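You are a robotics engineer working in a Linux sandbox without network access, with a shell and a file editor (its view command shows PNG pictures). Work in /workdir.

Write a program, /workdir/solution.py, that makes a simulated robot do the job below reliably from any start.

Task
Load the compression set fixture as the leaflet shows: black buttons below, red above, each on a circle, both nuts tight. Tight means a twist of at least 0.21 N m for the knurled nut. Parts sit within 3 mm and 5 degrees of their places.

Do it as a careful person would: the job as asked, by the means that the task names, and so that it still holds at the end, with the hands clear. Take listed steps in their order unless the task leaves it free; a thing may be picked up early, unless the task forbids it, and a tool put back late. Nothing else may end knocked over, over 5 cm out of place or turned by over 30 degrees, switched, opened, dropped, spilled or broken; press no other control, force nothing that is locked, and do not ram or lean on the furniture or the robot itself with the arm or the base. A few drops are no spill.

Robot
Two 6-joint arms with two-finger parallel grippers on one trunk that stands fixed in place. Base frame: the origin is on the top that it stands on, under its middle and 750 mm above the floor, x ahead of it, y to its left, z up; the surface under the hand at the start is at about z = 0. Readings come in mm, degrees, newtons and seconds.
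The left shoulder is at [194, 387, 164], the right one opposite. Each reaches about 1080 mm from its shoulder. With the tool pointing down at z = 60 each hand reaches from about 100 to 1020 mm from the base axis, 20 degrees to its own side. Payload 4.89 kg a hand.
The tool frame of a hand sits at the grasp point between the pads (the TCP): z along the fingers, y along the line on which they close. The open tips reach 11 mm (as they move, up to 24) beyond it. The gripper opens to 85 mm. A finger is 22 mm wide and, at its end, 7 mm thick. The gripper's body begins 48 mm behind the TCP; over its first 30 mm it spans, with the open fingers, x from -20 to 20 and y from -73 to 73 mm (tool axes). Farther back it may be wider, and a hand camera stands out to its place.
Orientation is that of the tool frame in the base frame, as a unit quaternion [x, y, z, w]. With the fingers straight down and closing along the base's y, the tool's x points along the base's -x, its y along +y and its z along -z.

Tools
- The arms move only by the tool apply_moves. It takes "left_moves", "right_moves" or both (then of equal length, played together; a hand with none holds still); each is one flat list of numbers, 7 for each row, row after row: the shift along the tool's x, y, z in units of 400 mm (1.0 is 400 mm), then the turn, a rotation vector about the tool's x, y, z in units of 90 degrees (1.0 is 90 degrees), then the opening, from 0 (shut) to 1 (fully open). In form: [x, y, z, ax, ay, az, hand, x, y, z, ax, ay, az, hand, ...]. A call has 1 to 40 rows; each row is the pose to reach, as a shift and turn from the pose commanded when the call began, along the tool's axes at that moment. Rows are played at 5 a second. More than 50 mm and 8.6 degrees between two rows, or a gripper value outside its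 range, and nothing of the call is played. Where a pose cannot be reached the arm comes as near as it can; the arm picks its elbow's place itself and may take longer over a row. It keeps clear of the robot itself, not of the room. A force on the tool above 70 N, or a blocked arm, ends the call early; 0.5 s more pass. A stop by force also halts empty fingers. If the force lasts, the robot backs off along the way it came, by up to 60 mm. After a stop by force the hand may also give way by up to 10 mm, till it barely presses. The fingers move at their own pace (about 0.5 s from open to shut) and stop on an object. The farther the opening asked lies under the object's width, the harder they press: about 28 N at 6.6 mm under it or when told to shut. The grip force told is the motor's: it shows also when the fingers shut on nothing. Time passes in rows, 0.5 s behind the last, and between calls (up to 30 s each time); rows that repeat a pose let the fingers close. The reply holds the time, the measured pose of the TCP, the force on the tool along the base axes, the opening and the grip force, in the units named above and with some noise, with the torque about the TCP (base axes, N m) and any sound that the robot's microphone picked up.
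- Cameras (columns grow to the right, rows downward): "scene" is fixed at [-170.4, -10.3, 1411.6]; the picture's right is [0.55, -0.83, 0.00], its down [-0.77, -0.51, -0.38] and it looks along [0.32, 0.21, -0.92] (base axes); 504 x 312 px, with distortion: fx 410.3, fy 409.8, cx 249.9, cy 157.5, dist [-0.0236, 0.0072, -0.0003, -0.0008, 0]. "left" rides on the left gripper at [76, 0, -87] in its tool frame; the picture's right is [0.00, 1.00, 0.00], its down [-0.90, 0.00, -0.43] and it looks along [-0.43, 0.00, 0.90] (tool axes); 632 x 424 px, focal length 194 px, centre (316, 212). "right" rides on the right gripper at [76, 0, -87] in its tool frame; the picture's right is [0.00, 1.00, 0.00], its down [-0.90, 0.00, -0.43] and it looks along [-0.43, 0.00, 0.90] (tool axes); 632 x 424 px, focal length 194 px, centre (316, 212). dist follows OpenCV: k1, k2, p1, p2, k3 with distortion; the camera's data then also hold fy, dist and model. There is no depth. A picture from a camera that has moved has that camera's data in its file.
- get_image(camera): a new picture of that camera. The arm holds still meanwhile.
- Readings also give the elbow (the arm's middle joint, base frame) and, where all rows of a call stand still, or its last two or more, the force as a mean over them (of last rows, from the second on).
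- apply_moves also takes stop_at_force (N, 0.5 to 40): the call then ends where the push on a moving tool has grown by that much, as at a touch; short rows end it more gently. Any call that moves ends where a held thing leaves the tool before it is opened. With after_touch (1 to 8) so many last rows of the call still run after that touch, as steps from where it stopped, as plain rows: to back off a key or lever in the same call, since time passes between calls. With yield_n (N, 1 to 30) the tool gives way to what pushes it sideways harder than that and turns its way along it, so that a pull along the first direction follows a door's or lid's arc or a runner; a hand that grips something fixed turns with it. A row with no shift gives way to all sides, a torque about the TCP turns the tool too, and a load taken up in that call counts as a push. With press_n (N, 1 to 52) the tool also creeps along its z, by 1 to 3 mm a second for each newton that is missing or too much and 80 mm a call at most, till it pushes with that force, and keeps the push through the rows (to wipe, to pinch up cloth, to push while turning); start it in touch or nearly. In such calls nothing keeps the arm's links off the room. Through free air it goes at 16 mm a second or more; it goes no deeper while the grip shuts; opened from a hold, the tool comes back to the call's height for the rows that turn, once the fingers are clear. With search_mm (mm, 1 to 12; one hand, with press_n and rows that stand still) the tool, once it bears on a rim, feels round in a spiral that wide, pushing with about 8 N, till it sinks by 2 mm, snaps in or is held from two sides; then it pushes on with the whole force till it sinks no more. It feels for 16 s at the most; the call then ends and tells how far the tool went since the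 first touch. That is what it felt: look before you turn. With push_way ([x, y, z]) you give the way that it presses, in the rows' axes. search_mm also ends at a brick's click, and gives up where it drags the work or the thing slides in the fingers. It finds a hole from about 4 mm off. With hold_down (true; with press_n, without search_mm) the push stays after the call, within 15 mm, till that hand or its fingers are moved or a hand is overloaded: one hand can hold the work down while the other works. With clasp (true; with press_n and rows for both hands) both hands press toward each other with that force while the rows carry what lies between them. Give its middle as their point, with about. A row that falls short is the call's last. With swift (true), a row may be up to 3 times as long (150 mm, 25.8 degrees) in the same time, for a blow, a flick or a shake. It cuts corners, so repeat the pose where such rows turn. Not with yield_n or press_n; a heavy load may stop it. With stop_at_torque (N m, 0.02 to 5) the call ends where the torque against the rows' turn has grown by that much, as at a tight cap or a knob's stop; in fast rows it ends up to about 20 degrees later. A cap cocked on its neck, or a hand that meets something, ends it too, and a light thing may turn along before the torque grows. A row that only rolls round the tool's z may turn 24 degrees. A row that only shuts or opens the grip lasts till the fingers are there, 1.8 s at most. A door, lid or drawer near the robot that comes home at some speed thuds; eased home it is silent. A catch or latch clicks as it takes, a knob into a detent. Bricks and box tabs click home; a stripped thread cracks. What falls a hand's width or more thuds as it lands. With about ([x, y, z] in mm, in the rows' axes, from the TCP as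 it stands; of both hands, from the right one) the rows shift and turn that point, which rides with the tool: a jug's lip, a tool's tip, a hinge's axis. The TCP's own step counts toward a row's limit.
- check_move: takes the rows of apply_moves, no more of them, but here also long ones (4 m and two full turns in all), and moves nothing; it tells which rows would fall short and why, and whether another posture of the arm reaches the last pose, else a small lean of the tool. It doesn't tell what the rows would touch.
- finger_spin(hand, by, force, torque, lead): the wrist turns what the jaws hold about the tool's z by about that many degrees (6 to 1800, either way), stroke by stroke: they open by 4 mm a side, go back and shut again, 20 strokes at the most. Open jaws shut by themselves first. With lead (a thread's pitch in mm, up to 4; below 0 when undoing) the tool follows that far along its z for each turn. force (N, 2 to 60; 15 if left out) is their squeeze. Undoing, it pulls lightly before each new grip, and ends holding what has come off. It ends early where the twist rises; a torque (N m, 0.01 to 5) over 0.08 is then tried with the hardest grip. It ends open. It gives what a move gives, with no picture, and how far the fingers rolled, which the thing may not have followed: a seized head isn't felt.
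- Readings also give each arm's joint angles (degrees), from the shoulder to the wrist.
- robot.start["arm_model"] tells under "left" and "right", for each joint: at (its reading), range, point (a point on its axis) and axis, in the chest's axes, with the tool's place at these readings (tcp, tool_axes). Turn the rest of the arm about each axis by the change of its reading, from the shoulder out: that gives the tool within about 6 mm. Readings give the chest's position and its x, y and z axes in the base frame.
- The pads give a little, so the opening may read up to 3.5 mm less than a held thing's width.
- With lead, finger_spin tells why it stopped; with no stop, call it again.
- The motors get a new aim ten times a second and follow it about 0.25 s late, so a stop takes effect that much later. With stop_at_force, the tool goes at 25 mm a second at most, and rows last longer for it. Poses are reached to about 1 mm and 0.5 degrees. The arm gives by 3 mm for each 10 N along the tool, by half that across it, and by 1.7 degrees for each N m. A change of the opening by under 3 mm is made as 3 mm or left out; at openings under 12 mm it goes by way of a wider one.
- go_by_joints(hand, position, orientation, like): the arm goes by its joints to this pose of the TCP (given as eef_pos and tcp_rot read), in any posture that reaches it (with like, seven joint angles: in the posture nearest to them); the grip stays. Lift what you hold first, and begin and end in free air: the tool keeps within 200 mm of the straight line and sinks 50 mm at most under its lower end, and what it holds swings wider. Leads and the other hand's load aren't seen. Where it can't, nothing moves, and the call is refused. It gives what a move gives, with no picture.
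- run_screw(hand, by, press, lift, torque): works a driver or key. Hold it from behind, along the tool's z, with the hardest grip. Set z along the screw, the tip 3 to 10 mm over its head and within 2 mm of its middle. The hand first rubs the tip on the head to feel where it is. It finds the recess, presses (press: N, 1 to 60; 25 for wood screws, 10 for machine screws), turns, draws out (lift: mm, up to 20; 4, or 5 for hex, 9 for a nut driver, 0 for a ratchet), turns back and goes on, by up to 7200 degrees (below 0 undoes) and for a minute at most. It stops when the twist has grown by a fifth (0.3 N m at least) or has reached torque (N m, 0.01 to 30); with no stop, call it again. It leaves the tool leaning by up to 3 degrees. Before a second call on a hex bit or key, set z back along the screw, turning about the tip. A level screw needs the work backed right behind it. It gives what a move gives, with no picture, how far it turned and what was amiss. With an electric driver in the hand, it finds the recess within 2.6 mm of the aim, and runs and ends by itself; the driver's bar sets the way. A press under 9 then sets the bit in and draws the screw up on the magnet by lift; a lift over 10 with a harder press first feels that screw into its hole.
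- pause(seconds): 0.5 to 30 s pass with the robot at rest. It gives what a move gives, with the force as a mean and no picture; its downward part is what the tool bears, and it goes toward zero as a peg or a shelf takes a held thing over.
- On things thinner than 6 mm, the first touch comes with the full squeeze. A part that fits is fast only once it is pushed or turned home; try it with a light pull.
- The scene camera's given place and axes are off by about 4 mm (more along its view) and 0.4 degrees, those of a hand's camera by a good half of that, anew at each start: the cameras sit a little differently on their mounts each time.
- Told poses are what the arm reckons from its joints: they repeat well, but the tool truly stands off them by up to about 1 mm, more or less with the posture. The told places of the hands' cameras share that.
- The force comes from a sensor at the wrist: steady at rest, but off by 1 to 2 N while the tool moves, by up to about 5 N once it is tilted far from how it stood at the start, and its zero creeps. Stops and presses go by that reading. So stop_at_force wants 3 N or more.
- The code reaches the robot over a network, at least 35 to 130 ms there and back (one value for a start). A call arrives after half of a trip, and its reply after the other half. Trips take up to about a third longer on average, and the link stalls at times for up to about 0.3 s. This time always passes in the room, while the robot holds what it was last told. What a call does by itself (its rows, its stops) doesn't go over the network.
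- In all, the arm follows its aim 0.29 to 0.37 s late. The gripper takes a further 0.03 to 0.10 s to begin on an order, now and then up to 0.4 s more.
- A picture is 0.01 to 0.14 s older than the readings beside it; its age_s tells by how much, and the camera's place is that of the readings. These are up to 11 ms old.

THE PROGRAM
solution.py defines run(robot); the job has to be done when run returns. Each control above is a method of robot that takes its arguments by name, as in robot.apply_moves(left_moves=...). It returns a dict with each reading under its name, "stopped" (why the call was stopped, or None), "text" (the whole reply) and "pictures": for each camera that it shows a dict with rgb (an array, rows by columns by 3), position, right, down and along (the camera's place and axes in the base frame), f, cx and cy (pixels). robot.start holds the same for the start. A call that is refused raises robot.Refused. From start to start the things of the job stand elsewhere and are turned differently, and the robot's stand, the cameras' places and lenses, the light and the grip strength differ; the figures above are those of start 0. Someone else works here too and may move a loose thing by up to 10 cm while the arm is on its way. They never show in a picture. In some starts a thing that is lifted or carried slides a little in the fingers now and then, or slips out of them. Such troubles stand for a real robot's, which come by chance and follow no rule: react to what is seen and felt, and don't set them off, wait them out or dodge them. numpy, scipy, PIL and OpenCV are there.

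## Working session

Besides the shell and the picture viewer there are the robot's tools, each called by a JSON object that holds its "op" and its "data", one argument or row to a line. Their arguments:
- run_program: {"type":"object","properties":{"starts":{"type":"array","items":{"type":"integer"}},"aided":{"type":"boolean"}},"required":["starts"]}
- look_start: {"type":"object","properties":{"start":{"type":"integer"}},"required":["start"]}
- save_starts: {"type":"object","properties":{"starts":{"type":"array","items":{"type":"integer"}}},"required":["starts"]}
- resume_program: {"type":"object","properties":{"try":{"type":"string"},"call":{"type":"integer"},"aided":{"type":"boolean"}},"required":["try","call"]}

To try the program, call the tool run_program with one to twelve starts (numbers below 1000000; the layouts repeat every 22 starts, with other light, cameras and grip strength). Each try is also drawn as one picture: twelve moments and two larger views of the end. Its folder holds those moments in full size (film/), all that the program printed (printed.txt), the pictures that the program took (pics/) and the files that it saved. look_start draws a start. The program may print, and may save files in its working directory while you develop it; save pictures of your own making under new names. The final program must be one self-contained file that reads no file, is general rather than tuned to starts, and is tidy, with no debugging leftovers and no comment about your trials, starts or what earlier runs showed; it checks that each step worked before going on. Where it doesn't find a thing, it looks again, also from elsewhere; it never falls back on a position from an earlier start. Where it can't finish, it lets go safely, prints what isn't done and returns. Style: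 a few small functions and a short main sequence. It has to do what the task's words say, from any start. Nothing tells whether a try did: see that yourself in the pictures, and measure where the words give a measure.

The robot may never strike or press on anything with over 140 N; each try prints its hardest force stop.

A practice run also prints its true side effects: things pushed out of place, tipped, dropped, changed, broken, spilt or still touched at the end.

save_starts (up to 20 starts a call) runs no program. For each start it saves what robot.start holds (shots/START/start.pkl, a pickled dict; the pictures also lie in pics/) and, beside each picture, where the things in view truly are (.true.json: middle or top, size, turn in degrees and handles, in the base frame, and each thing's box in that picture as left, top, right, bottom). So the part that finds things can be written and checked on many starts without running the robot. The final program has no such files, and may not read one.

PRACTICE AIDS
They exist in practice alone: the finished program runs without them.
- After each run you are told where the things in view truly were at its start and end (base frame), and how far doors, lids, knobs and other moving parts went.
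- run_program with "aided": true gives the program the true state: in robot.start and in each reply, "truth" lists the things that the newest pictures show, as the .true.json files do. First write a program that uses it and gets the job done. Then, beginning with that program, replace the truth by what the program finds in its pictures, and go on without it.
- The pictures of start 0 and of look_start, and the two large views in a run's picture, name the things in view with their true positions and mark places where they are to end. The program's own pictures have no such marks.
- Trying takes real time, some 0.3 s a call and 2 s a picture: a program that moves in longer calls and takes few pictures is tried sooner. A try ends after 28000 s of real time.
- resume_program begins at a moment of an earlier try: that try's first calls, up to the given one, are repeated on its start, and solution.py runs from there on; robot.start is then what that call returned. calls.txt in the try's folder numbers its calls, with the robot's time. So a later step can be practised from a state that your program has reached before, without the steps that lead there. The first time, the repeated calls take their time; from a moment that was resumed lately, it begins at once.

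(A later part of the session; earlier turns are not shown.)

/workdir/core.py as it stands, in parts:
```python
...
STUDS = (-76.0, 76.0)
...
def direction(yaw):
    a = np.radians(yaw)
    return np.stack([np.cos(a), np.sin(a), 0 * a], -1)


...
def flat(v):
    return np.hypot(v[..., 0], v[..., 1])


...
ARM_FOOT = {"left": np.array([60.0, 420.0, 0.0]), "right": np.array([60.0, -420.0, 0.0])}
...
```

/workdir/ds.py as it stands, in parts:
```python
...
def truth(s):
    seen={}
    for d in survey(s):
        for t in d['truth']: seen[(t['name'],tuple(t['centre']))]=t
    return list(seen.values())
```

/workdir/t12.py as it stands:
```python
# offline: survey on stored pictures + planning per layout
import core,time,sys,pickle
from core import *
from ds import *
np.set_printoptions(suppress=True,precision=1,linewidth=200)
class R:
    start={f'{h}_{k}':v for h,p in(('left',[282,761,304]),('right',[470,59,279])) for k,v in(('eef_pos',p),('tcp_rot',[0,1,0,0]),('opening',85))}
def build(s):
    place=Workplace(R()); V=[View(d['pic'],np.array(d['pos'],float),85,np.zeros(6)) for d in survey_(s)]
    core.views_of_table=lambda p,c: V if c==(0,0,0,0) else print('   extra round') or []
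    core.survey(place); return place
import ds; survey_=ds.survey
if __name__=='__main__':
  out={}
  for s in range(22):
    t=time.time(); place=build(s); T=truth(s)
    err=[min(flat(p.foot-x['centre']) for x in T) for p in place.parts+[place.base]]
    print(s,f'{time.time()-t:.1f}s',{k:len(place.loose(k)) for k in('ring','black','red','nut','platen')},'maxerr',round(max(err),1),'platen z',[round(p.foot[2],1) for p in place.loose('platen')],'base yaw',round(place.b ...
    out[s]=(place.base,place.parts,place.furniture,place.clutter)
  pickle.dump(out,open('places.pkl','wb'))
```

```bash
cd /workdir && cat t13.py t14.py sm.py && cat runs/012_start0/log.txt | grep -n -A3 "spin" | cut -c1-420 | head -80
```

```text
# offline planning table per layout
from t12 import *
PL=pickle.load(open('places.pkl','rb'))
for s in map(int,sys.argv[1:] or range(22)):
    place=Workplace(R()); place.base,place.parts,place.furniture,place.clutter=PL[s]
    for a in place.arms: a.parked=False
    out=[];t=time.time()
    for step in STACK:
        best=[]
        for arm in place.arms:
            onward={lean:seat_stances(place,arm,place.seat(step),lean) for lean in LEANS}
            for part in place.loose(step[0]):
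                for lean in LEANS:
                    w=stances(place,arm,part,lean)
                    if w: best.append((w[0][0]+(onward[lean][0][0] if onward[lean] else 40),arm.hand[0],lean[0],bool(onward[lean]),part))
        if not best: out.append(step[0]+':NONE')
        else:
            b=min(best,key=lambda x:x[0]); place.parts.remove(b[4]); out.append(f"{b[1]}{b[2] or ''}{'' if b[3] else 'RELAY'}:{b[0]:.0f}")
        place.loaded.append(step)
    sp=[[ (a.hand[0],round(w[0][0])) for a in place.arms for w in [seat_stances(place,a,place.seat(('nut',at,58)),UPRIGHT)] if w] for at in STUDS]
    print(s,' '.join(out),sp,f'{time.time()-t:.0f}s')
from core import *
import pickle,collections
np.set_printoptions(suppress=True,precision=1,linewidth=200)
O=pickle.load(open('runs/013_start1/probes.pkl','rb')); F=ARM_FOOT['left']
for o in O:
    d=o['near']-o['far']; L=np.linalg.norm(d[:3])
    o['stop']=o['near']-d*o['short']/L if o['row']==3 and 'meet' in o['why'] else None
if __name__=='__main__':
  print(collections.Counter((o['hand'],o['row'],o['why']) for o in O))
  T=collections.defaultdict(list)
  for i,o in enumerate(O):
    c=F if (o['hand']=='left' or 'other' in (o['why'] or '') or flat(o['near'][:3]-F)<60) else 0*F
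    key=(o['hand'][0],'F' if c[0] else 'P',int(round(bearing(o['far'][:3]-c))),int(o['far'][4]),int(o['far'][2]))
    T[key].append(f"{flat(o['stop'][:3]-c):4.0f}" if o['stop'] is not None else '   -')
  for k in sorted(T): print(*[f'{x:>4}' for x in k],''.join(T[k]))
import sys,re,glob
# one line per event of note
for d in sorted(glob.glob(f'runs/{sys.argv[1]}*'),key=lambda d:int(d.split('start')[1])):
    L=open(d+'/log.txt').read().split('\n'); cur=''; ev=[]; pk=[]; sp=[]; n=0
    for i,l in enumerate(L):
        s=l.strip()
        if s.startswith('> load'): cur=s[8:].replace('.00','')
        if s.startswith('!! TROUBLE'): ev.append(f'   {cur} L{i+1} {s[11:]}')
        elif any(k in s for k in('> search','REFUSED','passed its limit','blocked','sound','Traceback','left the tool','fell short','Error')): ev.append(f'   {cur} L{i+1} {s[:24]}..{s[-80:] if len(s)>60 else s[24:]}')
        if s.startswith('> put'): n=0; onstud='on_stud' in s; kind=s.split()[3][0]
        if "'stop_at_force': 6" in s: n+=1
        if s.startswith('< put') and n: pk.append(f'{kind}{n}')
        m=re.search(r'fingers rolled: (\S+)',s)
        if m and s[0]=='#': sp.append(m[1][:-2]+('T' if 'torque asked' in s else '?' if 'stopped' in s else ''))
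    print('==',d[5:],'pushes',*pk,'| spins',*sp,'| checks failed',sum(' check ' in l for l in L), '| lost fixture',sum('see_fixture' in l and 'False' in l for l in L))
    last=None;c=0
    for e in ev[:25]: print(e)
677:> spin  (nut,76.00,66.00)
678-  > hover  right list23
679-    #420 t702 r5  [289.6, 321.3, 170.3] [60.3 -0.4 -0.1] F [-0.1, -0.3, -0.5] T [0.07, -0.04, -0.01] w 42.8 0.0
680-  < hover [289.16 321.57  90.97  60.45   0.     0.  ]
--
685:  #424 t773 finger_spin {'hand': 'right', 'by': 1700, 'lead': 1.5, 'torque': 0.3} [289.7, 320.5, 89.5] [-89.4   0.2  -0.9] F [-0.4, 0.2, -0.9] T [-0.01, -0.05, 0.01] w 48.0 0.0 fingers rolled: 1050.0 strokes: 7
686-  #425 t774 r4  [291.0, 320.2, 169.9] [-89.4   0.2  -0.9] F [-0.4, 0.0, -0.3] T [0.02, -0.05, -0.02] w 43.2 0.1
687:< spin (61.62,False)
688:> spin  (nut,-76.00,66.00)
689-  > hover  right list22
690-    #427 t780 r23  [289.9, 169.5, 171.2] [45.2 -0.1 -0.1] F [-0.4, 0.4, -0.3] T [-0.01, -0.05, 0.0] w 43.2 0.1
691-  < hover [290.36 169.58  90.97  45.45   0.     0.  ]
--
695:  #431 t850 finger_spin {'hand': 'right', 'by': 1700, 'lead': 1.5, 'torque': 0.3} [289.7, 168.9, 89.9] [-94.6  -0.8   0.2] F [-0.6, -0.4, -0.8] T [0.07, -0.09, -0.01] w 47.2 0.0 fingers rolled: 1040.0 strokes: 7
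696-  #432 t852 r4  [289.4, 170.1, 169.8] [-94.6  -0.8   0.2] F [0.0, 0.1, -1.0] T [0.02, 0.0, -0.02] w 43.2 0.1
697:< spin (61.67,False)
698:> spin  (nut,76.00,61.62)
699-  > hover  right list23
700-    #434 t858 r24  [288.9, 321.6, 166.9] [45.2 -0.1  0.1] F [-0.6, -0.2, -0.5] T [0.06, -0.09, 0.0] w 43.2 0.1
701-  < hover [289.16 321.57  86.6   45.45   0.     0.  ]
--
705:  #438 t926 finger_spin {'hand': 'right', 'by': 1700, 'lead': 1.5, 'torque': 0.3} [289.4, 320.5, 87.1] [-83.8   0.1  -0.4] F [-0.3, -0.1, -0.5] T [0.04, -0.03, 0.01] w 47.2 0.0 fingers rolled: 1030.0 strokes: 7
706-  #439 t928 r4  [289.8, 320.3, 166.9] [-83.8   0.1  -0.4] F [-0.2, 0.1, -0.8] T [0.02, -0.03, -0.01] w 43.2 0.1
707:< spin (57.33,False)
708:> spin  (nut,-76.00,61.67)
709-  > hover  right list22
710-    #441 t933 r22  [290.6, 170.0, 166.6] [45.2 -0.1 -0. ] F [-0.7, 0.2, -0.6] T [0.0, -0.1, -0.01] w 43.2 0.0
711-  < hover [290.36 169.58  86.64  45.45   0.     0.  ]
--
715:  #445 t1010 finger_spin {'hand': 'right', 'by': 1700, 'lead': 1.5, 'torque': 0.3} [289.2, 168.8, 86.6] [95.5  0.3  0.3] F [-0.4, 0.1, -0.5] T [0.0, -0.09, 0.01] w 48.4 0.0 fingers rolled: 901.0 strokes: 8 stopped: the twist at the wrist rose to the torque asked for
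716-  #446 t1011 r4  [290.0, 169.5, 166.6] [95.5  0.3  0.3] F [-0.3, 0.4, -0.8] T [-0.04, -0.07, 0.01] w 43.6 0.0
717:< spin (57.91,False)
718:> spin  (nut,76.00,57.33)
719-  > hover  right list23
720-    #448 t1014 r7  [289.6, 321.3, 162.6] [90.6 -0.1  0.1] F [-0.3, -0.1, -0.8] T [0.04, -0.07, 0.01] w 43.6 0.0
721-  < hover [289.16 321.57  82.3   90.45   0.     0.  ]
--
725:  #452 t1030 finger_spin {'hand': 'right', 'by': 1700, 'lead': 1.5, 'torque': 0.3} [289.0, 321.3, 85.9] [90.3  0.3  0. ] F [-0.5, 0.1, -0.5] T [0.01, -0.09, 0.01] w 48.0 0.1 fingers rolled: 0.0 strokes: 2 stopped: the twist at the wrist rose to the torque asked for
726-  #453 t1032 r4  [289.0, 321.8, 165.9] [90.3  0.3  0. ] F [-0.5, 0.3, -0.6] T [-0.02, -0.07, -0.01] w 42.8 0.0
727:< spin (57.33,True)
728:> spin  (nut,-76.00,57.91)
729-  > hover  right list22
730-    #455 t1034 r7  [291.0, 169.5, 162.9] [75.4  0.1 -0.3] F [-0.3, 0.4, -0.6] T [-0.04, -0.05, 0.0] w 42.8 0.1
731-  < hover [290.36 169.58  82.88  75.45   0.     0.  ]
--
735:  #459 t1051 finger_spin {'hand': 'right', 'by': 1700, 'lead': 1.5, 'torque': 0.3} [289.6, 169.5, 86.7] [63.8 -0.1  0.2] F [0.0, 0.2, -0.2] T [-0.01, -0.02, 0.02] w 47.5 0.0 fingers rolled: 8.0 strokes: 2 stopped: the twist at the wrist rose to the torque asked for
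736-  #460 t1053 r4  [289.7, 169.5, 166.5] [63.8 -0.1  0.2] F [-0.5, 0.0, -0.7] T [0.01, -0.1, 0.0] w 43.6 0.1
737:< spin (57.88,True)
738-> stand_back 
739-  #461 t1055 r4  [289.7, 169.5, 166.4] [63.8 -0.1  0.2] F [-0.3, 0.0, -0.5] T [0.01, -0.06, -0.01] w 54.4 0.0
740-  #462 t1056 r3  [289.7, 169.5, 166.4] [63.8 -0.1  0.2] F [-0.5, -0.2, -0.7] T [0.06, -0.08, 0.0] w 54.4 0.1
```

```bash
cd /workdir && cat ds.py t12.py && python3 - <<'E'
import json,glob,numpy as np
for s in range(22):
    import ds
    T=ds.truth(s)
    if s==0: print(T[:3] if isinstance(T,list) else T)
E
```

```text
import pickle,numpy as np,glob
def survey(s): return pickle.load(open(f'runs/00{5 if s<11 else 6}_start{s}/data.pkl','rb'))
def truth(s):
    seen={}
    for d in survey(s):
        for t in d['truth']: seen[(t['name'],tuple(t['centre']))]=t
    return list(seen.values())
# offline: survey on stored pictures + planning per layout
import core,time,sys,pickle
from core import *
from ds import *
np.set_printoptions(suppress=True,precision=1,linewidth=200)
class R:
    start={f'{h}_{k}':v for h,p in(('left',[282,761,304]),('right',[470,59,279])) for k,v in(('eef_pos',p),('tcp_rot',[0,1,0,0]),('opening',85))}
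def build(s):
    place=Workplace(R()); V=[View(d['pic'],np.array(d['pos'],float),85,np.zeros(6)) for d in survey_(s)]
    core.views_of_table=lambda p,c: V if c==(0,0,0,0) else print('   extra round') or []
    core.survey(place); return place
import ds; survey_=ds.survey
if __name__=='__main__':
  out={}
  for s in range(22):
    t=time.time(); place=build(s); T=truth(s)
    err=[min(flat(p.foot-x['centre']) for x in T) for p in place.parts+[place.base]]
    print(s,f'{time.time()-t:.1f}s',{k:len(place.loose(k)) for k in('ring','black','red','nut','platen')},'maxerr',round(max(err),1),'platen z',[round(p.foot[2],1) for p in place.loose('platen')],'base yaw',round(place.base.yaw))
    out[s]=(place.base,place.parts,place.furniture,place.clutter)
  pickle.dump(out,open('places.pkl','wb'))
[{'name': 'fixture base', 'centre': [290.0, 245.0, 34.0], 'size': [200.0, 80.0, 68.0], 'yaw': -90.0, 'tilt': 0, 'foot_top_z': [0.0, 68.0]}, {'name': 'set button', 'centre': [137.0, 277.0, 6.0], 'size': [29.0, 29.0, 12.0], 'yaw': 77.0, 'tilt': 0, 'foot_top_z': [0.0, 13.0]}, {'name': 'set button', 'centre': [466.0, -18.0, 6.0], 'size': [29.0, 29.0, 12.0], 'yaw': -141.0, 'tilt': 0, 'foot_top_z': [0.0, 13.0]}]
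```

```bash
cd /workdir && python3 - <<'E'
import ds,numpy as np
from core import *
F=ARM_FOOT
for s in range(22):
    T=ds.truth(s)
    b=[t for t in T if t['name']=='fixture base'][0]
    c=np.r_[b['centre'][:2],0]; d=direction(b['yaw'])
    st=[c+a*d for a in STUDS]
    print(s,'base',c[:2],b['yaw'],'studs rL',[round(flat(p-F['left'])) for p in st],'rR',[round(flat(p-F['right'])) for p in st],'pole',[round(flat(p)) for p in st], 'x',[round(p[0]) for p in st])
E
tail -60 runs/012_start1/log.txt | cut -c1-260 | head -30; python3 t14.py | head -80
```

```text
0 base [290. 245.] -90.0 studs rL [250, 340] rR [776, 632] pole [433, 336] x [290, 290]
1 base [211. 367.] -71.0 studs rL [128, 216] rR [868, 736] pole [477, 378] x [186, 236]
2 base [290. 245.] -90.0 studs rL [250, 340] rR [776, 632] pole [433, 336] x [290, 290]
3 base [290. 345.] -90.0 studs rL [230, 275] rR [872, 726] pole [511, 396] x [290, 290]
4 base [290. 345.] -90.0 studs rL [230, 275] rR [872, 726] pole [511, 396] x [290, 290]
5 base [332. 337.] -91.0 studs rL [273, 314] rR [877, 733] pole [531, 421] x [333, 331]
6 base [309. 326.] 145.0 studs rL [340, 193] rR [768, 811] pole [466, 444] x [371, 247]
7 base [306. 402.] 25.0 studs rL [184, 315] rR [809, 910] pole [439, 574] x [237, 375]
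8 base [138. 194.] 13.0 studs rL [243, 258] rR [597, 649] pole [188, 299] x [64, 212]
9 base [295. 198.] -87.0 studs rL [273, 382] rR [731, 592] pole [400, 323] x [291, 299]
10 base [290. 245.] -90.0 studs rL [250, 340] rR [776, 632] pole [433, 336] x [290, 290]
11 base [250. 276.] -169.0 studs rL [295, 196] rR [758, 691] pole [436, 315] x [325, 175]
12 base [150.  72.] 88.0 studs rL [433, 287] rR [425, 575] pole [147, 213] x [147, 153]
13 base [295. 373.] 105.0 studs rL [282, 217] rR [763, 893] pole [434, 524] x [315, 275]
14 base [290. 345.] -90.0 studs rL [230, 275] rR [872, 726] pole [511, 396] x [290, 290]
15 base [240. 206.] 96.0 studs rL [345, 221] rR [582, 722] pole [280, 365] x [248, 232]
16 base [290. 245.] -90.0 studs rL [250, 340] rR [776, 632] pole [433, 336] x [290, 290]
17 base [311. 358.] -96.0 studs rL [259, 279] rR [892, 743] pole [538, 414] x [319, 303]
18 base [290. 345.] -90.0 studs rL [230, 275] rR [872, 726] pole [511, 396] x [290, 290]
19 base [290. 345.] -90.0 studs rL [230, 275] rR [872, 726] pole [511, 396] x [290, 290]
20 base [290. 345.] -90.0 studs rL [230, 275] rR [872, 726] pole [511, 396] x [290, 290]
21 base [290. 245.] -90.0 studs rL [250, 340] rR [776, 632] pole [433, 336] x [290, 290]
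        #1866 check right hand would fal (row 1: the arm would meet the other arm; short by 22.0 mm and 0.0 degrees; another postur
        #1867 check right hand would fal (row 1: the arm would meet the other arm; short by 22.0 mm and 0.0 degrees; another postur
        #1868 check right hand would fal (row 1: the arm would meet the other arm; short by 35.0 mm and 0.0 degrees; another postur
        #1869 check right hand would fal (row 1: the arm would meet the other arm; short by 22.0 mm and 0.0 degrees; another postur
      < hover None
      > hover  right ([210.  149.5  25.2  90.    0.    0. ],[210.13 149.52  25.2  105.     0.     0.  ],[209.87 149.52  25.2   75.     0.     0.  ])
        #1870 check right hand would fal (row 1: the arm would meet the other arm; short by 22.0 mm and 0.0 degrees; another postur
        #1871 check right hand would fal (row 1: the arm would meet the other arm; short by 35.0 mm and 0.0 degrees; another postur
        #1872 check right hand would fal (row 1: the arm would meet the other arm; short by 22.0 mm and 0.0 degrees; another postur
        #1873 check right hand would fal (row 1: the arm would meet the other arm; short by 22.0 mm and 0.0 degrees; another postur
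        #1874 check right hand would fal (row 1: the arm would meet the other arm; short by 35.0 mm and 0.0 degrees; another postur
        #1875 check right hand would fal (row 1: the arm would meet the other arm; short by 22.0 mm and 0.0 degrees; another postur
        #1876 check right hand would fal (row 1: the arm would meet the other arm; short by 22.0 mm and 0.0 degrees; another postur
        #1877 check right hand would fal (row 1: the arm would meet the other arm; short by 35.0 mm and 0.0 degrees; another postur
        #1878 check right hand would fal (row 1: the arm would meet the other arm; short by 22.0 mm and 0.0 degrees; another postur
      < hover None
      > hover  right ([284.87 164.52  25.2   75.     0.     0.  ],[285.  164.5  25.2  90.    0.    0. ],[284.75 164.57  25.2   60.     0.     0.  ])
        #1879 check right hand would fal (row 1: the arm would meet the other arm; short by 22.0 mm and 0.0 degrees; another postur
        #1880 check right hand would fal (row 1: the arm would meet the other arm; short by 35.0 mm and 0.0 degrees; another postur
        #1881 check right hand would fal (row 1: the arm would meet the other arm; short by 22.0 mm and 0.0 degrees; another postur
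        #1882 check right hand would fal (row 1: the arm would meet the other arm; short by 22.0 mm and 0.0 degrees; another postur
        #1883 check right hand would fal (row 1: the arm would meet the other arm; short by 35.0 mm and 0.0 degrees; another postur
        #1884 check right hand would fal (row 1: the arm would meet the other arm; short by 22.0 mm and 0.0 degrees; another postur
        #1885 check right hand would fal (row 1: the arm would meet the other arm; short by 22.0 mm and 0.0 degrees; another postur
        #1886 check right hand would fal (row 1: the arm would meet the other arm; short by 35.0 mm and 0.0 degrees; another postur
        #1887 check right hand would fal (row 1: the arm would meet the other arm; short by 22.0 mm and 0.0 degrees; another postur
      < hover None
      > hover  right ([180.13 149.52  25.2  105.     0.     0.  ],[180.  149.5  25.2  90.    0.    0. ],[180.25 149.57  25.2  120.     0.     0.  ])
        #1888 check right hand would fal (row 1: the arm would meet the other arm; short by 22.0 mm and 0.0 degrees; another postur
        #1889 check right hand would fal (row 1: the arm would meet the other arm; short by 35.0 mm and 0.0 degrees; another postur
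Counter({('right', 3, "the arm would meet the robot's body"): 336, ('right', 3, 'the arm would meet the other arm'): 274, ('left', 3, "the arm would meet the robot's body"): 254, ('right', 2, 'joint 3 at its end (1 is at the shoulder)'): 47, ('right', 2, "the arm would meet the robot's body"): 38, ('left', None, None): 18, ('left', 3, 'joint 6 at its end (1 is at the shoulder)'): 12, ('left', 2, "the arm would meet the robot's body"): 10, ('left', 3, "the arm can't take that pose from this posture"): 3, ('right', 2, 'the arm would meet the other arm'): 3, ('right', None, None): 2})
   l    F    0  -24   15    - 209 285   -   -   - 321 259 207 166 145
   l    F    0  -24   45    - 204 252 331   -   - 306 247 186 141 130
   l    F    0  -24   75    - 204 255 303   - 336 291 223 153 141 141
   l    F    0  -24  105    - 214 259 271 319 315 265 183 147 148 150
   l    F    0  -24  135    - 219 259 268 293 271 217 163 150 147 150
   l    F    0  -24  170    - 222 249 265 300 252 201 162 145 135 147
   l    F    0  -24  210    - 209 237 262 303 252 168 139 135 126 130
   l    F    0  -24  260    -   - 202 259 303 253   - 106   -   -   -
   l    F    0  -24  340    -   -   - 247 292 253   -   -   -   -   -
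   l    F    0    0   15  259 259 259 259 259 259 259 259 259 259 259
   l    F    0    0   45  233 233 233 233 233 233 233 233 233 233 233
   l    F    0    0   75  197 196 208 209 196 228 225 201 209 209 196
   l    F    0    0  105  201 201 211 211 201 219 217 201 211 211 201
   l    F    0    0  135  204 204 211 211 204 204 204 204 211 211 204
   l    F    0    0  170  205 205 205 205 205 205 205 205 205 205 205
   l    F    0    0  210  204 204 204 204 204 204 204 204 204 204 204
   l    F    0    0  260  201 201 201 201 201 201 201 201 201 201 201
   l    F    0    0  340  184 184 184 184 184 184 184 184 184 184 184
   l    F    0   24   15  321 259 207 166 145 169 199 213 285   -   -
   l    F    0   24   45  306 247 186 141 139 169 199 213 252 331   -
   l    F    0   24   75  291 223 153 142 141 165 195 209 255 303   -
   l    F    0   24  105  265 183 147 148 150 145 180 214 259 271 319
   l    F    0   24  135  208 163 150 147 150 154 160 219 259 268 293
   l    F    0   24  170  175 162 145 135 147 157 163 222 249 265 300
   l    F    0   24  210  168 139 135 126 132 147 154 209 237 262 303
   l    F    0   24  260  169 106   -   -   -   - 115 132 202 259 303
   l    F    0   24  340  169   -   -   -   -   -   -   -   - 247 292
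   r    F  -90    0   25  172 155 162 173 169 134 130 135 163 173 169 155
   r    F  -90    0   60  172 156 143 154 152 130 130 130 143 154 151 156
   r    F  -90    0   95  159 146 142 150 142 125 125 125 142 150 142 146
   r    F  -90    0  130  143 126 141 149 141 110 109 108 141 149 141 133
   r    F  -90    0  170  105 101 126 133 124 101  75 101 126 133 124 101
   r    F  -55  -18   25  152 183 180 177 179 156 123 100 117 146 177 181
   r    F  -55  -18   60  160 201 180 156 160 154 130 103 124 150 160 158
   r    F  -55  -18   95  166 201 181 154 151 135  99  95 100 127 151 156
   r    F  -55  -18  130  163 192 164 148 151 134 105  80 100 127 148 152
   r    F  -55  -18  170  145 168 139 141 138 126 108  80 102 123 139 141
   r    F  -55    0   25  150 173 162 162 179 171 133 131 133 162 179 171
   r    F  -55    0   60  152 173 162 148 160 154 130 131 133 148 160 154
   r    F  -55    0   95  148 164 151 139 151 146 126 126 127 139 151 146
   r    F  -55    0  130  138 150 134 139 150 145 117 116 114 139 150 145
   r    F  -55    0  170  105 112 100 131 139 129 105  79 100 131 139 129
   r    F  -55   18   25  131 138 135 146 177 181 152 169 155 176 179 156
   r    F  -55   18   60  130 133 131 150 160 156 151 166 159 156 160 154
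   r    F  -55   18   95  121 123 120 127 151 155 148 158 151 154 151 135
   r    F  -55   18  130  105 104 100 127 148 154 141 146 141 148 151 134
   r    F  -55   18  170  108  80 102 123 139 141 121 126 117 141 138 126
   r    F  -20    0   25  167 148 176 169 162 169 167 148 135 137 162 169
   r    F  -20    0   60  147 156 179 169 146 151 147 137 135 137 146 151
   r    F  -20    0   95  151 155 176 163 142 155 151 134 134 135 142 155
   r    F  -20    0  130  151 144 160 150 144 156 151 126 126 127 144 156
   r    F  -20    0  170  143 112 122 106 139 150 143 112  88 106 139 150
   r    F   10  -18   25    -   -   -   -   - 171 182 167 131 104   -   -
   r    F   10  -18   60    -   -   -   -   - 163 163 159 138   -   -   -
   r    F   10  -18   95    -   -   -   - 198 170 161 146 120   -   -   -
   r    F   10  -18  130    -   -   -   - 194 167 166 149 114   -   -   -
   r    F   10  -18  170    -   -   -   - 171 160 161 143 120   -   -   -
   r    F   10    0   25  198 198 198 198 198 198 198 198 198 198 198 198
   r    F   10    0   60  193 193 193 193 193 193 193 193 193 193 193 193
   r    F   10    0   95  192 192 194 192 192 192 192 192 192 192 192 192
   r    F   10    0  130  200 198 195 195 205 195 195 195 198 199 200 200
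   r    F   10    0  170    -   -   -   -   -   -   -   -   -   -   -   -
   r    F   10   18   25  182 167 142 148   -   -   -   -   -   -   - 171
   r    F   10   18   60  163 159 144   -   -   -   -   -   -   -   - 163
   r    F   10   18   95  161 146 141   -   -   -   -   -   -   - 195 170
   r    F   10   18  130  166 149 121   -   -   -   -   -   -   - 164 167
   r    F   10   18  170  161 143 120   -   -   -   -   -   -   - 165 160
   r    P  -25    0   25  105  80 110  75  98 111 105  80  71  71  98
   r    P  -25    0   65   84  51 101  75  75 101  84  51  63  63  75
   r    P  -25    0  105   79  38  92  75  63  84  79  38  55  56  63
   r    P  -25    0  160   68  29  77  71  26  72  68  29  42  42  26
   r    P    0    0   25  111 102  75 110  75 102 111 102  75  71  75
   r    P    0    0   65   97  85  43 100  44  86  97  85  58  62  58
   r    P    0    0  105   83  72  29  90  29  74  83  72  48  51  47
   r    P    0    0  160   69  48   -  77   -  48  69  48  35  38  33
   r    P   30    0   25  103 112 103  76 110  76 103 112 103  76  71
   r    P   30    0   65   79 104  80  65 103  44  79 103  80  64  64
   r    P   30    0  105   70  85  67  65  94  37  70  85  67  56  55
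   r    P   30    0  160   63  74  39  66  80  28  63  74  39  44  42
```

```bash
cd /workdir && grep -n "TROUBLE\|> load" runs/012_start1/log.txt | head -40; n=$(grep -n "TROUBLE" runs/012_start1/log.txt | head -1 | cut -d: -f1); sed -n "$((n-45)),$((n+25))p" runs/012_start1/log.txt | cut -c1-300
```

```text
83:> load  (ring,-76.00,17.00)
120:    !! TROUBLE the seat of a ring cannot be reached
176:> load  (ring,76.00,17.00)
216:> load  (black,-40.00,17.00)
243:        !! TROUBLE a black found nothing to rest on
306:> load  (black,0.00,17.00)
352:> load  (black,40.00,17.00)
365:    !! TROUBLE a black did not stay in the hand
404:> load  (platen,0.00,29.50)
425:      !! TROUBLE a platen is not where it was
497:> load  (ring,-76.00,37.50)
550:    !! TROUBLE the seat of a ring cannot be reached
606:> load  (ring,76.00,37.50)
646:> load  (red,-40.00,37.50)
672:        !! TROUBLE a red found nothing to rest on
1567:      !! TROUBLE there is no free spot for a red
2462:      !! TROUBLE there is no free spot for a red
  #85 t94 l16  [305.0, 612.6, 125.1] [108.6   0.1  -0.1] F [-0.1, 0.3, -0.1] T [-0.04, -0.01, 0.0] w 85.1 0.0
  #86 pic 18
  #88 t98 l16  [305.6, 611.5, 124.8] [-161.5    0.1    0. ] F [-0.2, 0.7, -0.2] T [-0.09, -0.02, 0.0] w 85.1 0.1
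  #89 pic 19
  #91 t100 l5  [305.9, 611.9, 199.7] [-161.5   -0.2   -0.3] F [-0.4, 0.2, 0.2] T [-0.03, -0.06, 0.0] w 85.1 0.1
  #92 pic 20
  > adjust_camera list6 platen[305.44 611.91  14.  ]y94.4 -> ([ 1.4   1.13  6.3  -0.13  0.09  0.01],platen[309.68 613.32  14.  ]y94.5)
< calibrate None
> load  (ring,-76.00,17.00)
  > fetch  (ring,-76.00,17.00)
    > hover  right list72
      > park  left
        #94 t105 l14  [-30.9, 820.4, 333.5] [179.    0.2  -0.3] F [-0.2, 0.0, 0.5] T [0.02, -0.01, 0.0] w 85.1 0.1
        #95 t108 l13  [-350.0, 668.8, 431.5] [165.1  -0.1   0.2] F [0.1, 0.7, 0.0] T [-0.09, 0.01, 0.01] w 85.1 0.1
      < park None
      #97 t113 r20  [383.8, 178.5, 106.8] [30.3 -0.2  0.2] F [-0.1, -0.3, 0.7] T [0.02, -0.01, 0.0] w 35.3 0.0
    < hover [385.44 177.61  25.47  30.     0.     0.  ]
    > look_closely  right ring[385.44 177.61   0.  ]y0.0
      #98 pic 21
    < look_closely ring[383.85 177.49   0.  ]y0.0
    > hover  right ([383.85 177.49  25.47  30.     0.     0.  ]) -> [383.85 177.49  25.47  30.     0.     0.  ]
    #99 t115 r4  [383.5, 176.9, 51.6] [29.7  0.1  0.1] F [0.3, -0.4, 0.4] T [0.03, 0.05, 0.01] w 35.3 0.0
    #100 t117 r8 {'stop_at_force': 8} [383.9, 177.2, 26.1] [30.3  0.1  0.1] F [0.5, -0.2, 0.3] T [0.02, 0.07, 0.0] w 35.3 0.1
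    #101 t119 r4  [383.9, 177.2, 26.2] [30.3  0.1  0.1] F [0.4, -0.3, 0.6] T [0.01, 0.06, 0.01] w 23.1 30.6
    #102 t120 r4  [384.2, 178.1, 105.1] [29.7  0.1 -0.1] F [0.1, 0.2, 0.0] T [-0.04, 0.01, -0.02] w 23.1 31.7
  < fetch (right,(0.00,0.00))
  > deliver  (ring,-76.00,17.00) right (0.00,0.00)
    > hover  right list6
      #103 check right hand would fal (row 24: the arm would meet the other arm; short by 17.0 mm and 8.0 degrees; no clear post
      #104 check right hand would fal (row 33: the arm would meet the other arm; short by 20.0 mm and 0.0 degrees; no clear post
      #105 check right hand would fal (row 35: the arm would meet the other arm; short by 26.0 mm and 0.0 degrees; no clear post
      #106 check right hand would fal (row 21: the arm would meet the other arm; short by 20.0 mm and 8.0 degrees; no clear post
      #107 check right hand would fal (row 30: the arm would meet the other arm; short by 18.0 mm and 0.0 degrees; no clear post
      #108 check right hand would fal (row 33: the arm would meet the other arm; short by 24.0 mm and 0.0 degrees; no clear post
      #109 check right hand would fal (row 25: the arm would meet the other arm; short by 6.0 mm and 3.0 degrees; no clear postu
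      #110 check right hand would fal (row 34: the arm would meet the other arm; short by 20.0 mm and 0.0 degrees; no clear post
      #111 check right hand would fal (row 35: the arm would meet the other arm; short by 25.0 mm and 0.0 degrees; no clear post
      #112 check right hand would fal (row 27: the arm would meet the other arm; short by 4.0 mm and 2.0 degrees; no clear postu
      #113 check right hand would fal (row 34: the arm would meet the other arm; short by 16.0 mm and 0.0 degrees; no clear post
      #114 check right hand would fal (row 35: the arm would meet the other arm; short by 15.0 mm and 0.0 degrees; no clear post
      #115 check right hand would fal (row 19: the arm would meet the other arm; short by 19.0 mm and 6.0 degrees; no clear post
      #116 check right hand would fal (row 28: the arm would meet the other arm; short by 20.0 mm and 0.0 degrees; no clear post
      #117 check right hand would fal (row 31: the arm would meet the other arm; short by 26.0 mm and 0.0 degrees; no clear post
      #118 check right hand would fal (row 29: the arm would meet the other arm; short by 3.0 mm and 2.0 degrees; no clear postu
    < hover None
    !! TROUBLE the seat of a ring cannot be reached
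  > regroup 
    #119 t123 r6 {'stop_at_force': 25} [384.1, 178.2, 125.1] [29.7  0.1 -0.1] F [0.3, -0.5, -0.2] T [0.07, 0.05, -0.02] w 23.1 31.5
    > set_aside  right
      > hover  right ([389.94 194.89  26.2   30.     0.08   0.14],[389.97 194.88  26.2   45.     0.08   0.14],[390.   194.88  26.2   60.     0.08   0.14])
        #121 t125 r5  [389.8, 195.0, 106.0] [30.2  0.1 -0.1] F [-0.3, 0.3, 0.3] T [-0.04, -0.05, 0.01] w 23.1 30.9
      < hover [389.94 194.89  26.2   30.     0.08   0.14]
      > put right ring[390. 195.   0.]y0.0 [389.94 194.89  26.2   30.     0.08   0.14]
        #122 t126 r4  [389.9, 194.9, 48.2] [30.2 -0.1  0.1] F [0.4, -0.1, 0.3] T [0.0, 0.05, 0.01] w 23.1 30.9
        > lower right [389.94 194.89  26.2   30.     0.08   0.14]
          #123 t128 r5 {'stop_at_force': 8} [389.7, 194.6, 38.0] [30.2 -0.1  0.1] F [0.4, -0.3, 0.1] T [0.04, 0.07, 0.0] w 23.1 31.3
          #124 t131 r13 {'stop_at_force': 5} [389.9, 195.2, 26.2] [29.7  0.2  0.5] F [0.0, -0.1, 1.1] T [0.03, 0.01, 0.01] w 23.1 31.4 stopped in row 12 (right hand): force; the commanded pose now lies on the row's line, as far along as the tool got
        < lower None
        #125 t132 r4  [389.9, 195.2, 26.2] [29.7  0.2  0.5] F [0.4, -0.1, 0.6] T [0.02, 0.04, 0.02] w 34.3 0.1
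        #126 t134 r4  [390.3, 194.6, 106.2] [30.3 -0.   0.1] F [0.3, -0.6, 0.2] T [0.08, 0.03, -0.01] w 34.3 0.0
      < put None
    < set_aside None
    #127 pic 22
  < regroup None
  > fetch  (ring,-76.00,17.00)
    > hover  right list72
      #129 t138 r7  [373.9, 186.1, 105.2] [ 29.7 -12.   -0.1] F [0.0, -0.2, 0.7] T [0.02, -0.03, -0.01] w 34.3 0.1
    < hover [388.35 194.03  27.24  30.   -12.     0.  ]
    > look_closely  right ring[390.01 194.99   0.  ]y0.0
      #130 pic 23
    < look_closely ring[390.   195.37   0.  ]y0.0
```

```bash
cd /workdir && sed -n "216,262p;404,470p;646,690p" runs/012_start1/log.txt | cut -c1-330
```

```text
> load  (black,-40.00,17.00)
  > fetch  (black,-40.00,17.00)
    > hover  right list72
      #171 t210 r11  [334.5, 73.0, 105.3] [75.  -0.1  0.3] F [0.0, 0.0, 0.6] T [-0.01, 0.0, 0.02] w 40.3 0.1
    < hover [334.36  73.31  25.19  75.     0.     0.  ]
    > look_closely  right black[334.36  73.31   0.  ]y0.0
      #172 pic 31
    < look_closely black[334.78  73.27   0.  ]y0.0
    > hover  right ([334.78  73.27  25.19  75.     0.     0.  ]) -> [334.78  73.27  25.19  75.     0.     0.  ]
    #173 t212 r4  [335.2, 72.9, 51.3] [75.  -0.  -0.2] F [-0.1, 0.1, 0.4] T [-0.03, -0.03, 0.0] w 40.3 0.0
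    #174 t214 r8 {'stop_at_force': 8} [334.4, 73.6, 25.3] [75.  -0.  -0.2] F [0.5, 0.1, 0.7] T [-0.01, 0.06, 0.02] w 40.3 0.1
    #175 t216 r4  [334.4, 73.6, 25.5] [75.  -0.  -0.2] F [0.5, 0.0, 0.9] T [-0.03, 0.07, 0.0] w 27.7 29.7
    #176 t217 r4  [335.2, 73.3, 104.8] [75.   0.1  0.2] F [0.1, 0.3, 0.3] T [-0.05, 0.0, -0.01] w 27.7 29.7
  < fetch (right,(0.00,0.00))
  > deliver  (black,-40.00,17.00) right (0.00,0.00)
    > hover  right ([197.66 405.04  42.5  138.94  -0.02  -0.16],[197.64 404.98  42.5  153.94  -0.02  -0.16],[197.69 405.09  42.5  123.94  -0.02  -0.16],[198.06 404.8   42.5  -56.06  -0.02  -0.16])
      #178 t221 r14  [198.5, 405.2, 122.0] [138.7   0.4  -0. ] F [0.0, -0.3, 0.6] T [0.05, -0.02, -0.01] w 27.7 29.8
    < hover [197.66 405.04  42.5  138.94  -0.02  -0.16]
    #179 pic 32
    > see_fixture   -> base[210.74 367.17   0.  ]y-71.1
    > hover  right ([197.57 405.11  42.5  138.89  -0.02  -0.16],[197.56 405.05  42.5  153.89  -0.02  -0.16],[197.61 405.16  42.5  123.89  -0.02  -0.16],[197.97 404.87  42.5  -56.11  -0.02  -0.16]) -> [197.57 405.11  42.5  138.89  -0.02  -0.16]
    > put right black[197.79 405.02  17.  ]y-71.1 [197.57 405.11  42.5  138.89  -0.02  -0.16]
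      #180 t222 r4  [198.8, 405.5, 102.5] [138.7  -0.1  -0.1] F [-0.1, -0.3, 0.9] T [0.03, -0.02, 0.01] w 27.7 30.0 right hand out of reach, approached as far as the arm can: row 1 (row 1: the arm would meet the other arm; short by 10.0 mm and 0.0 degrees)
      > lower right [197.57 405.11  42.5  138.89  -0.02  -0.16]
        #181 t223 r15 {'stop_at_force': 8} [198.8, 405.3, 102.4] [138.7  -0.1  -0.1] F [0.0, -0.1, 0.9] T [0.01, -0.01, 0.02] w 27.7 29.9 right hand out of reach, approached as far as the arm can: row 1 (row 1: the arm would meet the other arm; short by 4.0 mm and 0.0 degrees)
        #182 t224 r23 {'stop_at_force': 5} [198.7, 405.3, 102.4] [138.7  -0.1  -0.1] F [0.0, -0.3, 0.7] T [0.04, -0.01, 0.01] w 27.7 30.0 right hand out of reach, approached as far as the arm can: row 3 (row 3: the arm would meet the other arm; short by 4.0 mm and 0.0 degrees)
        #183 t225 r22 {'stop_at_force': 5} [198.8, 405.3, 102.4] [138.7  -0.1  -0.1] F [-0.1, -0.3, 0.7] T [0.04, -0.02, 0.02] w 27.7 30.3 right hand out of reach, approached as far as the arm can: row 1 (row 1: the arm would meet the other arm; short by 36.0 mm and 0.0 degrees)
        !! TROUBLE a black found nothing to rest on
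  > regroup 
    #184 t227 r7 {'stop_at_force': 25} [198.6, 405.2, 124.7] [138.7  -0.1  -0.1] F [0.3, 0.1, 0.4] T [-0.02, 0.06, -0.01] w 27.7 30.0
    > set_aside  right
      > hover  right ([359.99 300.23  25.5   75.    -0.02  -0.16],[359.93 300.22  25.5   90.    -0.02  -0.16],[360.05 300.23  25.5   60.    -0.02  -0.16])
        #186 t230 r14  [359.7, 300.5, 106.0] [75.3  0.1 -0.7] F [0.1, -0.2, 0.9] T [0.02, 0.01, -0.01] w 27.7 30.1
      < hover [359.99 300.23  25.5   75.    -0.02  -0.16]
      > put right black[360. 300.   0.]y0.0 [359.99 300.23  25.5   75.    -0.02  -0.16]
        #187 t232 r4  [360.0, 300.8, 47.8] [74.8 -0.3  0. ] F [-0.2, -0.1, 0.8] T [0.01, -0.04, 0.0] w 27.7 30.3
        > lower right [359.99 300.23  25.5   75.    -0.02  -0.16]
          #188 t233 r5 {'stop_at_force': 8} [359.4, 300.0, 36.8] [75.3  0.2 -0. ] F [0.0, 0.0, 0.3] T [0.0, 0.0, 0.01] w 27.7 30.4
          #189 t236 r13 {'stop_at_force': 5} [360.2, 300.9, 25.5] [74.8  0.2  0.1] F [0.0, -0.2, 1.3] T [0.01, 0.05, 0.0] w 27.7 29.7 stopped in row 12 (right hand): force; the commanded pose now lies on the row's line, as far along as the tool got
        < lower None
        #190 t238 r4  [360.2, 300.9, 25.5] [74.8  0.2  0.1] F [0.2, -0.1, 1.0] T [0.0, 0.03, 0.0] w 38.3 0.0
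        #191 t239 r4  [359.4, 300.3, 105.6] [74.8 -0.1 -0.5] F [0.1, 0.2, 0.5] T [-0.05, 0.03, -0.02] w 38.3 0.1
      < put None
    < set_aside None
    #192 pic 33
  < regroup None
  > fetch  (black,-40.00,17.00)
> load  (platen,0.00,29.50)
  > fetch  (platen,0.00,29.50)
    > hover  right ([214.01 595.07  39.16  94.46 -36.     0.  ],[214.01 595.07  39.16 -85.54  36.     0.  ],[214.35 590.66  37.9  -85.54  48.     0.  ],[214.35 590.66  37.9   94.46 -48.     0.  ])
      #273 check right hand would fal (row 6: the arm would meet the other arm; short by 23.0 mm and 4.0 degrees; no clear postu
      #274 check right hand would fal (row 9: the arm would meet the other arm; short by 21.0 mm and 4.0 degrees; no clear postu
      #275 check right hand would fal (row 15: the arm would meet the other arm; short by 21.0 mm and 0.0 degrees; no clear post
      #276 check right hand would fal (row 32: the arm would meet the other arm; short by 21.0 mm and 0.0 degrees; no clear post
      #277 check right hand would fal (row 33: the arm would meet the other arm; short by 23.0 mm and 0.0 degrees; no clear post
      #278 check right hand would fal (row 35: the arm would meet the other arm; short by 17.0 mm and 0.0 degrees; no clear post
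      #279 check right hand would fal (row 38: the arm would meet the other arm; short by 9.0 mm and 0.0 degrees; no clear postu
      #280 check right hand would fal (row 33: the arm would meet the other arm; short by 32.0 mm and 0.0 degrees; no clear post
      #281 check right hand would fal (row 39: the arm would meet the other arm; short by 29.0 mm and 0.0 degrees; no clear post
      #282 check right hand would fal (row 12: the arm would meet the other arm; short by 7.0 mm and 0.0 degrees; no clear postu
      #283 check right hand would fal (row 12: the arm would meet the other arm; short by 32.0 mm and 0.0 degrees; no clear post
      #284 check right hand would fal (row 17: the arm would meet the other arm; short by 7.0 mm and 0.0 degrees; no clear postu
    < hover None
    > hover  right ([306.24 601.5   37.9   94.43 -48.     0.  ],[306.24 601.5   37.9  -85.57  48.     0.  ])
      #286 t349 r12  [311.0, 542.2, 92.2] [ 94.3 -48.3  -0.2] F [0.7, 0.9, 2.2] T [-0.29, -0.02, 0.03] w 61.1 0.1
    < hover [306.24 601.5   37.9   94.43 -48.     0.  ]
    > look_closely  right platen[305.44 611.91  14.  ]y94.4
      #287 pic 48
      !! TROUBLE a platen is not where it was
  > regroup 
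    #288 t352 r4  [311.0, 542.2, 92.2] [ 94.3 -48.3  -0.2] F [0.8, 0.8, 2.1] T [-0.27, -0.01, 0.04] w 72.3 0.0
    #289 t353 r3  [312.9, 518.4, 113.7] [ 94.3 -48.3  -0.2] F [1.0, 1.1, 1.3] T [-0.22, 0.03, 0.05] w 72.3 0.0
    #290 pic 49
  < regroup None
  > fetch  (platen,0.00,29.50)
    > search  platen
      #291 pic 50
      #293 t358 r20  [531.6, 80.5, 331.2] [ 0.3  0.  -0.2] F [-0.3, 0.6, -0.1] T [-0.1, -0.03, 0.01] w 85.1 0.1
      #294 pic 51
      #296 t362 r9  [350.0, 20.4, 219.9] [-0.1  0.2  0.1] F [0.2, 0.7, 0.6] T [-0.12, 0.03, 0.0] w 85.1 0.0
      #297 pic 52
      #299 t365 r8  [189.3, 60.7, 219.5] [-0.2 -0.1  0. ] F [-0.1, 0.4, 0.4] T [-0.06, -0.02, 0.01] w 85.1 0.2
      #300 pic 53
      #302 t368 r8  [200.0, 240.2, 220.0] [ 0.3 -0.1 -0.1] F [0.3, 0.3, 0.5] T [-0.06, 0.04, 0.0] w 85.1 0.1
      #303 pic 54
      #305 t371 r8  [370.3, 289.4, 219.5] [-0.2  0.1  0.2] F [-0.2, 0.4, 0.4] T [-0.06, -0.03, -0.01] w 85.1 0.0
      #306 pic 55
      > park  right
        #308 t377 r22  [437.6, -285.7, 401.5] [-0.2  0.1  0.2] F [0.5, 0.6, 0.7] T [-0.09, 0.08, 0.0] w 85.1 0.0
      < park None
      #310 t382 l17  [211.1, 787.0, 311.8] [71.4  0.1  0.1] F [-0.2, 0.9, 0.2] T [-0.12, -0.01, 0.0] w 85.1 0.1
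      #311 t387 l16  [391.3, 450.0, 219.6] [0.3 0.2 0.3] F [0.4, 0.9, 0.2] T [-0.12, 0.07, 0.0] w 85.1 0.1
      #312 pic 56
    < search None
    > hover  left list11
      #314 t392 l18  [308.1, 648.0, 110.4] [94.  24.2 -0.5] F [0.7, 0.7, 0.4] T [-0.05, 0.14, -0.04] w 61.1 0.0
    < hover [309.28 616.49  38.71  94.49  24.     0.  ]
    > look_closely  left platen[309.51 613.59  13.31]y-85.5
      #315 pic 57
    < look_closely platen[309.63 613.17  14.22]y-85.5
    > hover  left ([309.4  616.07  33.12  94.55  24.     0.  ]) -> [309.4  616.07  33.12  94.55  24.     0.  ]
    #316 t394 l4  [308.5, 627.0, 56.9] [94.6 24.  -0. ] F [0.6, -0.2, 0.3] T [0.06, 0.13, -0.03] w 61.1 0.0
    #317 t396 l8 {'stop_at_force': 8} [309.0, 615.9, 32.3] [94.7 24.   0.2] F [0.8, 0.4, 0.2] T [-0.03, 0.16, -0.05] w 61.1 0.0
    #318 t398 l4  [309.1, 616.1, 32.5] [94.7 23.8  0. ] F [-0.2, -1.0, 2.0] T [0.04, 0.0, 0.04] w 50.2 31.9
    #319 t399 l4  [306.8, 648.7, 106.8] [94.4 24.3  0.2] F [1.1, 0.0, -5.6] T [0.04, 0.18, -0.06] w 50.2 31.5
  < fetch (left,(24.00,0.00))
  > deliver  (platen,0.00,29.50) left (24.00,0.00)
    > hover  left ([211.64 365.04  47.78 -71.14  23.84   0.  ])
      #321 t403 l15  [307.5, 427.1, 124.0] [-2.  24.1 -0.1] F [1.6, 0.4, -6.7] T [-0.03, 0.28, -0.03] w 50.2 31.8
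      #322 t407 l14  [222.0, 335.2, 121.5] [-71.   23.7  -0. ] F [0.6, 1.4, -5.8] T [-0.2, 0.05, 0.03] w 50.2 31.4
    < hover [211.64 365.04  47.78 -71.14  23.84   0.  ]
    #323 pic 58
    > see_fixture   -> False
    #324 check left hand would fall (row 5: the arm would meet the robot's body; short by 1.0 mm and 4.0 degrees; no clear pos
> load  (red,-40.00,37.50)
  > fetch  (red,-40.00,37.50)
    > hover  right list68
      #434 t542 r10  [330.7, 374.4, 105.1] [75.2  0.   0. ] F [-0.5, -0.1, 0.3] T [0.02, -0.06, 0.01] w 39.6 0.1
    < hover [330.62 374.07  25.19  75.     0.     0.  ]
    > look_closely  right red[330.62 374.07   0.  ]y0.0
      #435 pic 72
    < look_closely red[330.92 374.29   0.  ]y0.0
    > hover  right ([330.92 374.29  25.19  75.     0.     0.  ]) -> [330.92 374.29  25.19  75.     0.     0.  ]
    #436 t543 r4  [331.0, 374.7, 51.0] [74.7  0.   0. ] F [0.0, 0.3, 0.5] T [-0.05, -0.02, 0.0] w 39.6 0.0
    #437 t546 r8 {'stop_at_force': 8} [330.8, 373.8, 25.1] [75.2  0.   0. ] F [0.1, 0.6, 0.3] T [-0.1, 0.01, 0.01] w 39.6 0.1
    #438 t547 r4  [330.8, 373.8, 25.2] [75.2  0.   0. ] F [0.0, 0.5, 0.7] T [-0.09, -0.01, 0.01] w 27.7 29.5
    #439 t549 r4  [330.9, 374.3, 105.5] [75.2  0.   0. ] F [0.2, 0.6, 0.1] T [-0.1, 0.02, 0.01] w 27.7 30.5
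  < fetch (right,(0.00,0.00))
  > deliver  (red,-40.00,37.50) right (0.00,0.00)
    > hover  right list10
      #441 t552 r14  [198.9, 405.6, 142.5] [138.1   0.1  -0.3] F [0.0, -0.1, 0.5] T [0.03, -0.02, -0.01] w 27.7 30.4
    < hover [198.18 405.19  62.7  138.65   0.     0.  ]
    #442 pic 73
    > see_fixture   -> base[210.68 367.48   0.  ]y-71.4
    > hover  right list10 -> [198.31 405.06  62.7  138.58   0.     0.  ]
    > put right red[197.93 405.39  37.5 ]y-71.4 [198.31 405.06  62.7  138.58   0.     0.  ]
      #443 t554 r4  [197.7, 405.6, 102.3] [138.5   0.3   0. ] F [0.1, 0.1, 0.7] T [-0.03, 0.0, 0.02] w 27.7 30.6 right hand out of reach, approached as far as the arm can: row 2 (row 2: the arm would meet the other arm; short by 18.0 mm and 0.0 degrees)
      > lower right [198.31 405.06  62.7  138.58   0.     0.  ]
        #444 t556 r9 {'stop_at_force': 8} [199.1, 405.4, 75.3] [138.5  -0.3   0.2] F [-0.1, 0.3, 0.6] T [-0.05, -0.03, 0.03] w 27.7 30.4
        #445 t558 r14 {'stop_at_force': 5} [197.9, 405.1, 65.6] [138.5  -0.3   0.2] F [-0.1, 0.4, 0.5] T [-0.07, -0.03, 0.02] w 27.7 30.6 right hand out of reach, approached as far as the arm can: row 9 (row 9: the arm would meet the other arm; short by 3.0 mm and 0.0 degrees)
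        !! TROUBLE a red found nothing to rest on
  > regroup 
    #446 t560 r14 {'stop_at_force': 25} [197.9, 404.9, 76.0] [138.5  -0.3   0.2] F [-0.6, 0.4, 0.1] T [-0.08, -0.08, -0.01] w 27.7 30.6 right hand out of reach, approached as far as the arm can: row 3 (row 3: the arm would meet the other arm; short by 5.0 mm and 0.0 degrees)
    > set_aside  right
      > hover  right ([330.  359.5  25.2  90.    0.    0. ],[329.87 359.52  25.2   75.     0.     0.  ],[329.75 359.57  25.2   60.     0.     0.  ])
        #447 check right hand would fal (row 1: the arm would meet the other arm; short by 36.0 mm and 0.0 degrees; another postur
        #448 check right hand would fal (row 1: the arm would meet the other arm; short by 25.0 mm and 0.0 degrees; another postur
        #449 check right hand would fal (row 1: the arm would meet the other arm; short by 36.0 mm and 0.0 degrees; another postur
        #450 check right hand would fal (row 1: the arm would meet the other arm; short by 36.0 mm and 0.0 degrees; another postur
        #451 check right hand would fal (row 1: the arm would meet the other arm; short by 25.0 mm and 0.0 degrees; another postur
        #452 check right hand would fal (row 1: the arm would meet the other arm; short by 36.0 mm and 0.0 degrees; another postur
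        #453 check right hand would fal (row 1: the arm would meet the other arm; short by 36.0 mm and 0.0 degrees; another postur
        #454 check right hand would fal (row 1: the arm would meet the other arm; short by 25.0 mm and 0.0 degrees; another postur
        #455 check right hand would fal (row 1: the arm would meet the other arm; short by 36.0 mm and 0.0 degrees; another postur
      < hover None
      > hover  right ([329.87 344.52  25.2   75.     0.     0.  ],[330.  344.5  25.2  90.    0.    0. ],[329.75 344.57  25.2   60.     0.     0.  ])
        #456 check right hand would fal (row 1: the arm would meet the other arm; short by 36.0 mm and 0.0 degrees; another postur
        #457 check right hand would fal (row 1: the arm would meet the other arm; short by 25.0 mm and 0.0 degrees; another postur
        #458 check right hand would fal (row 1: the arm would meet the other arm; short by 36.0 mm and 0.0 degrees; another postur
```

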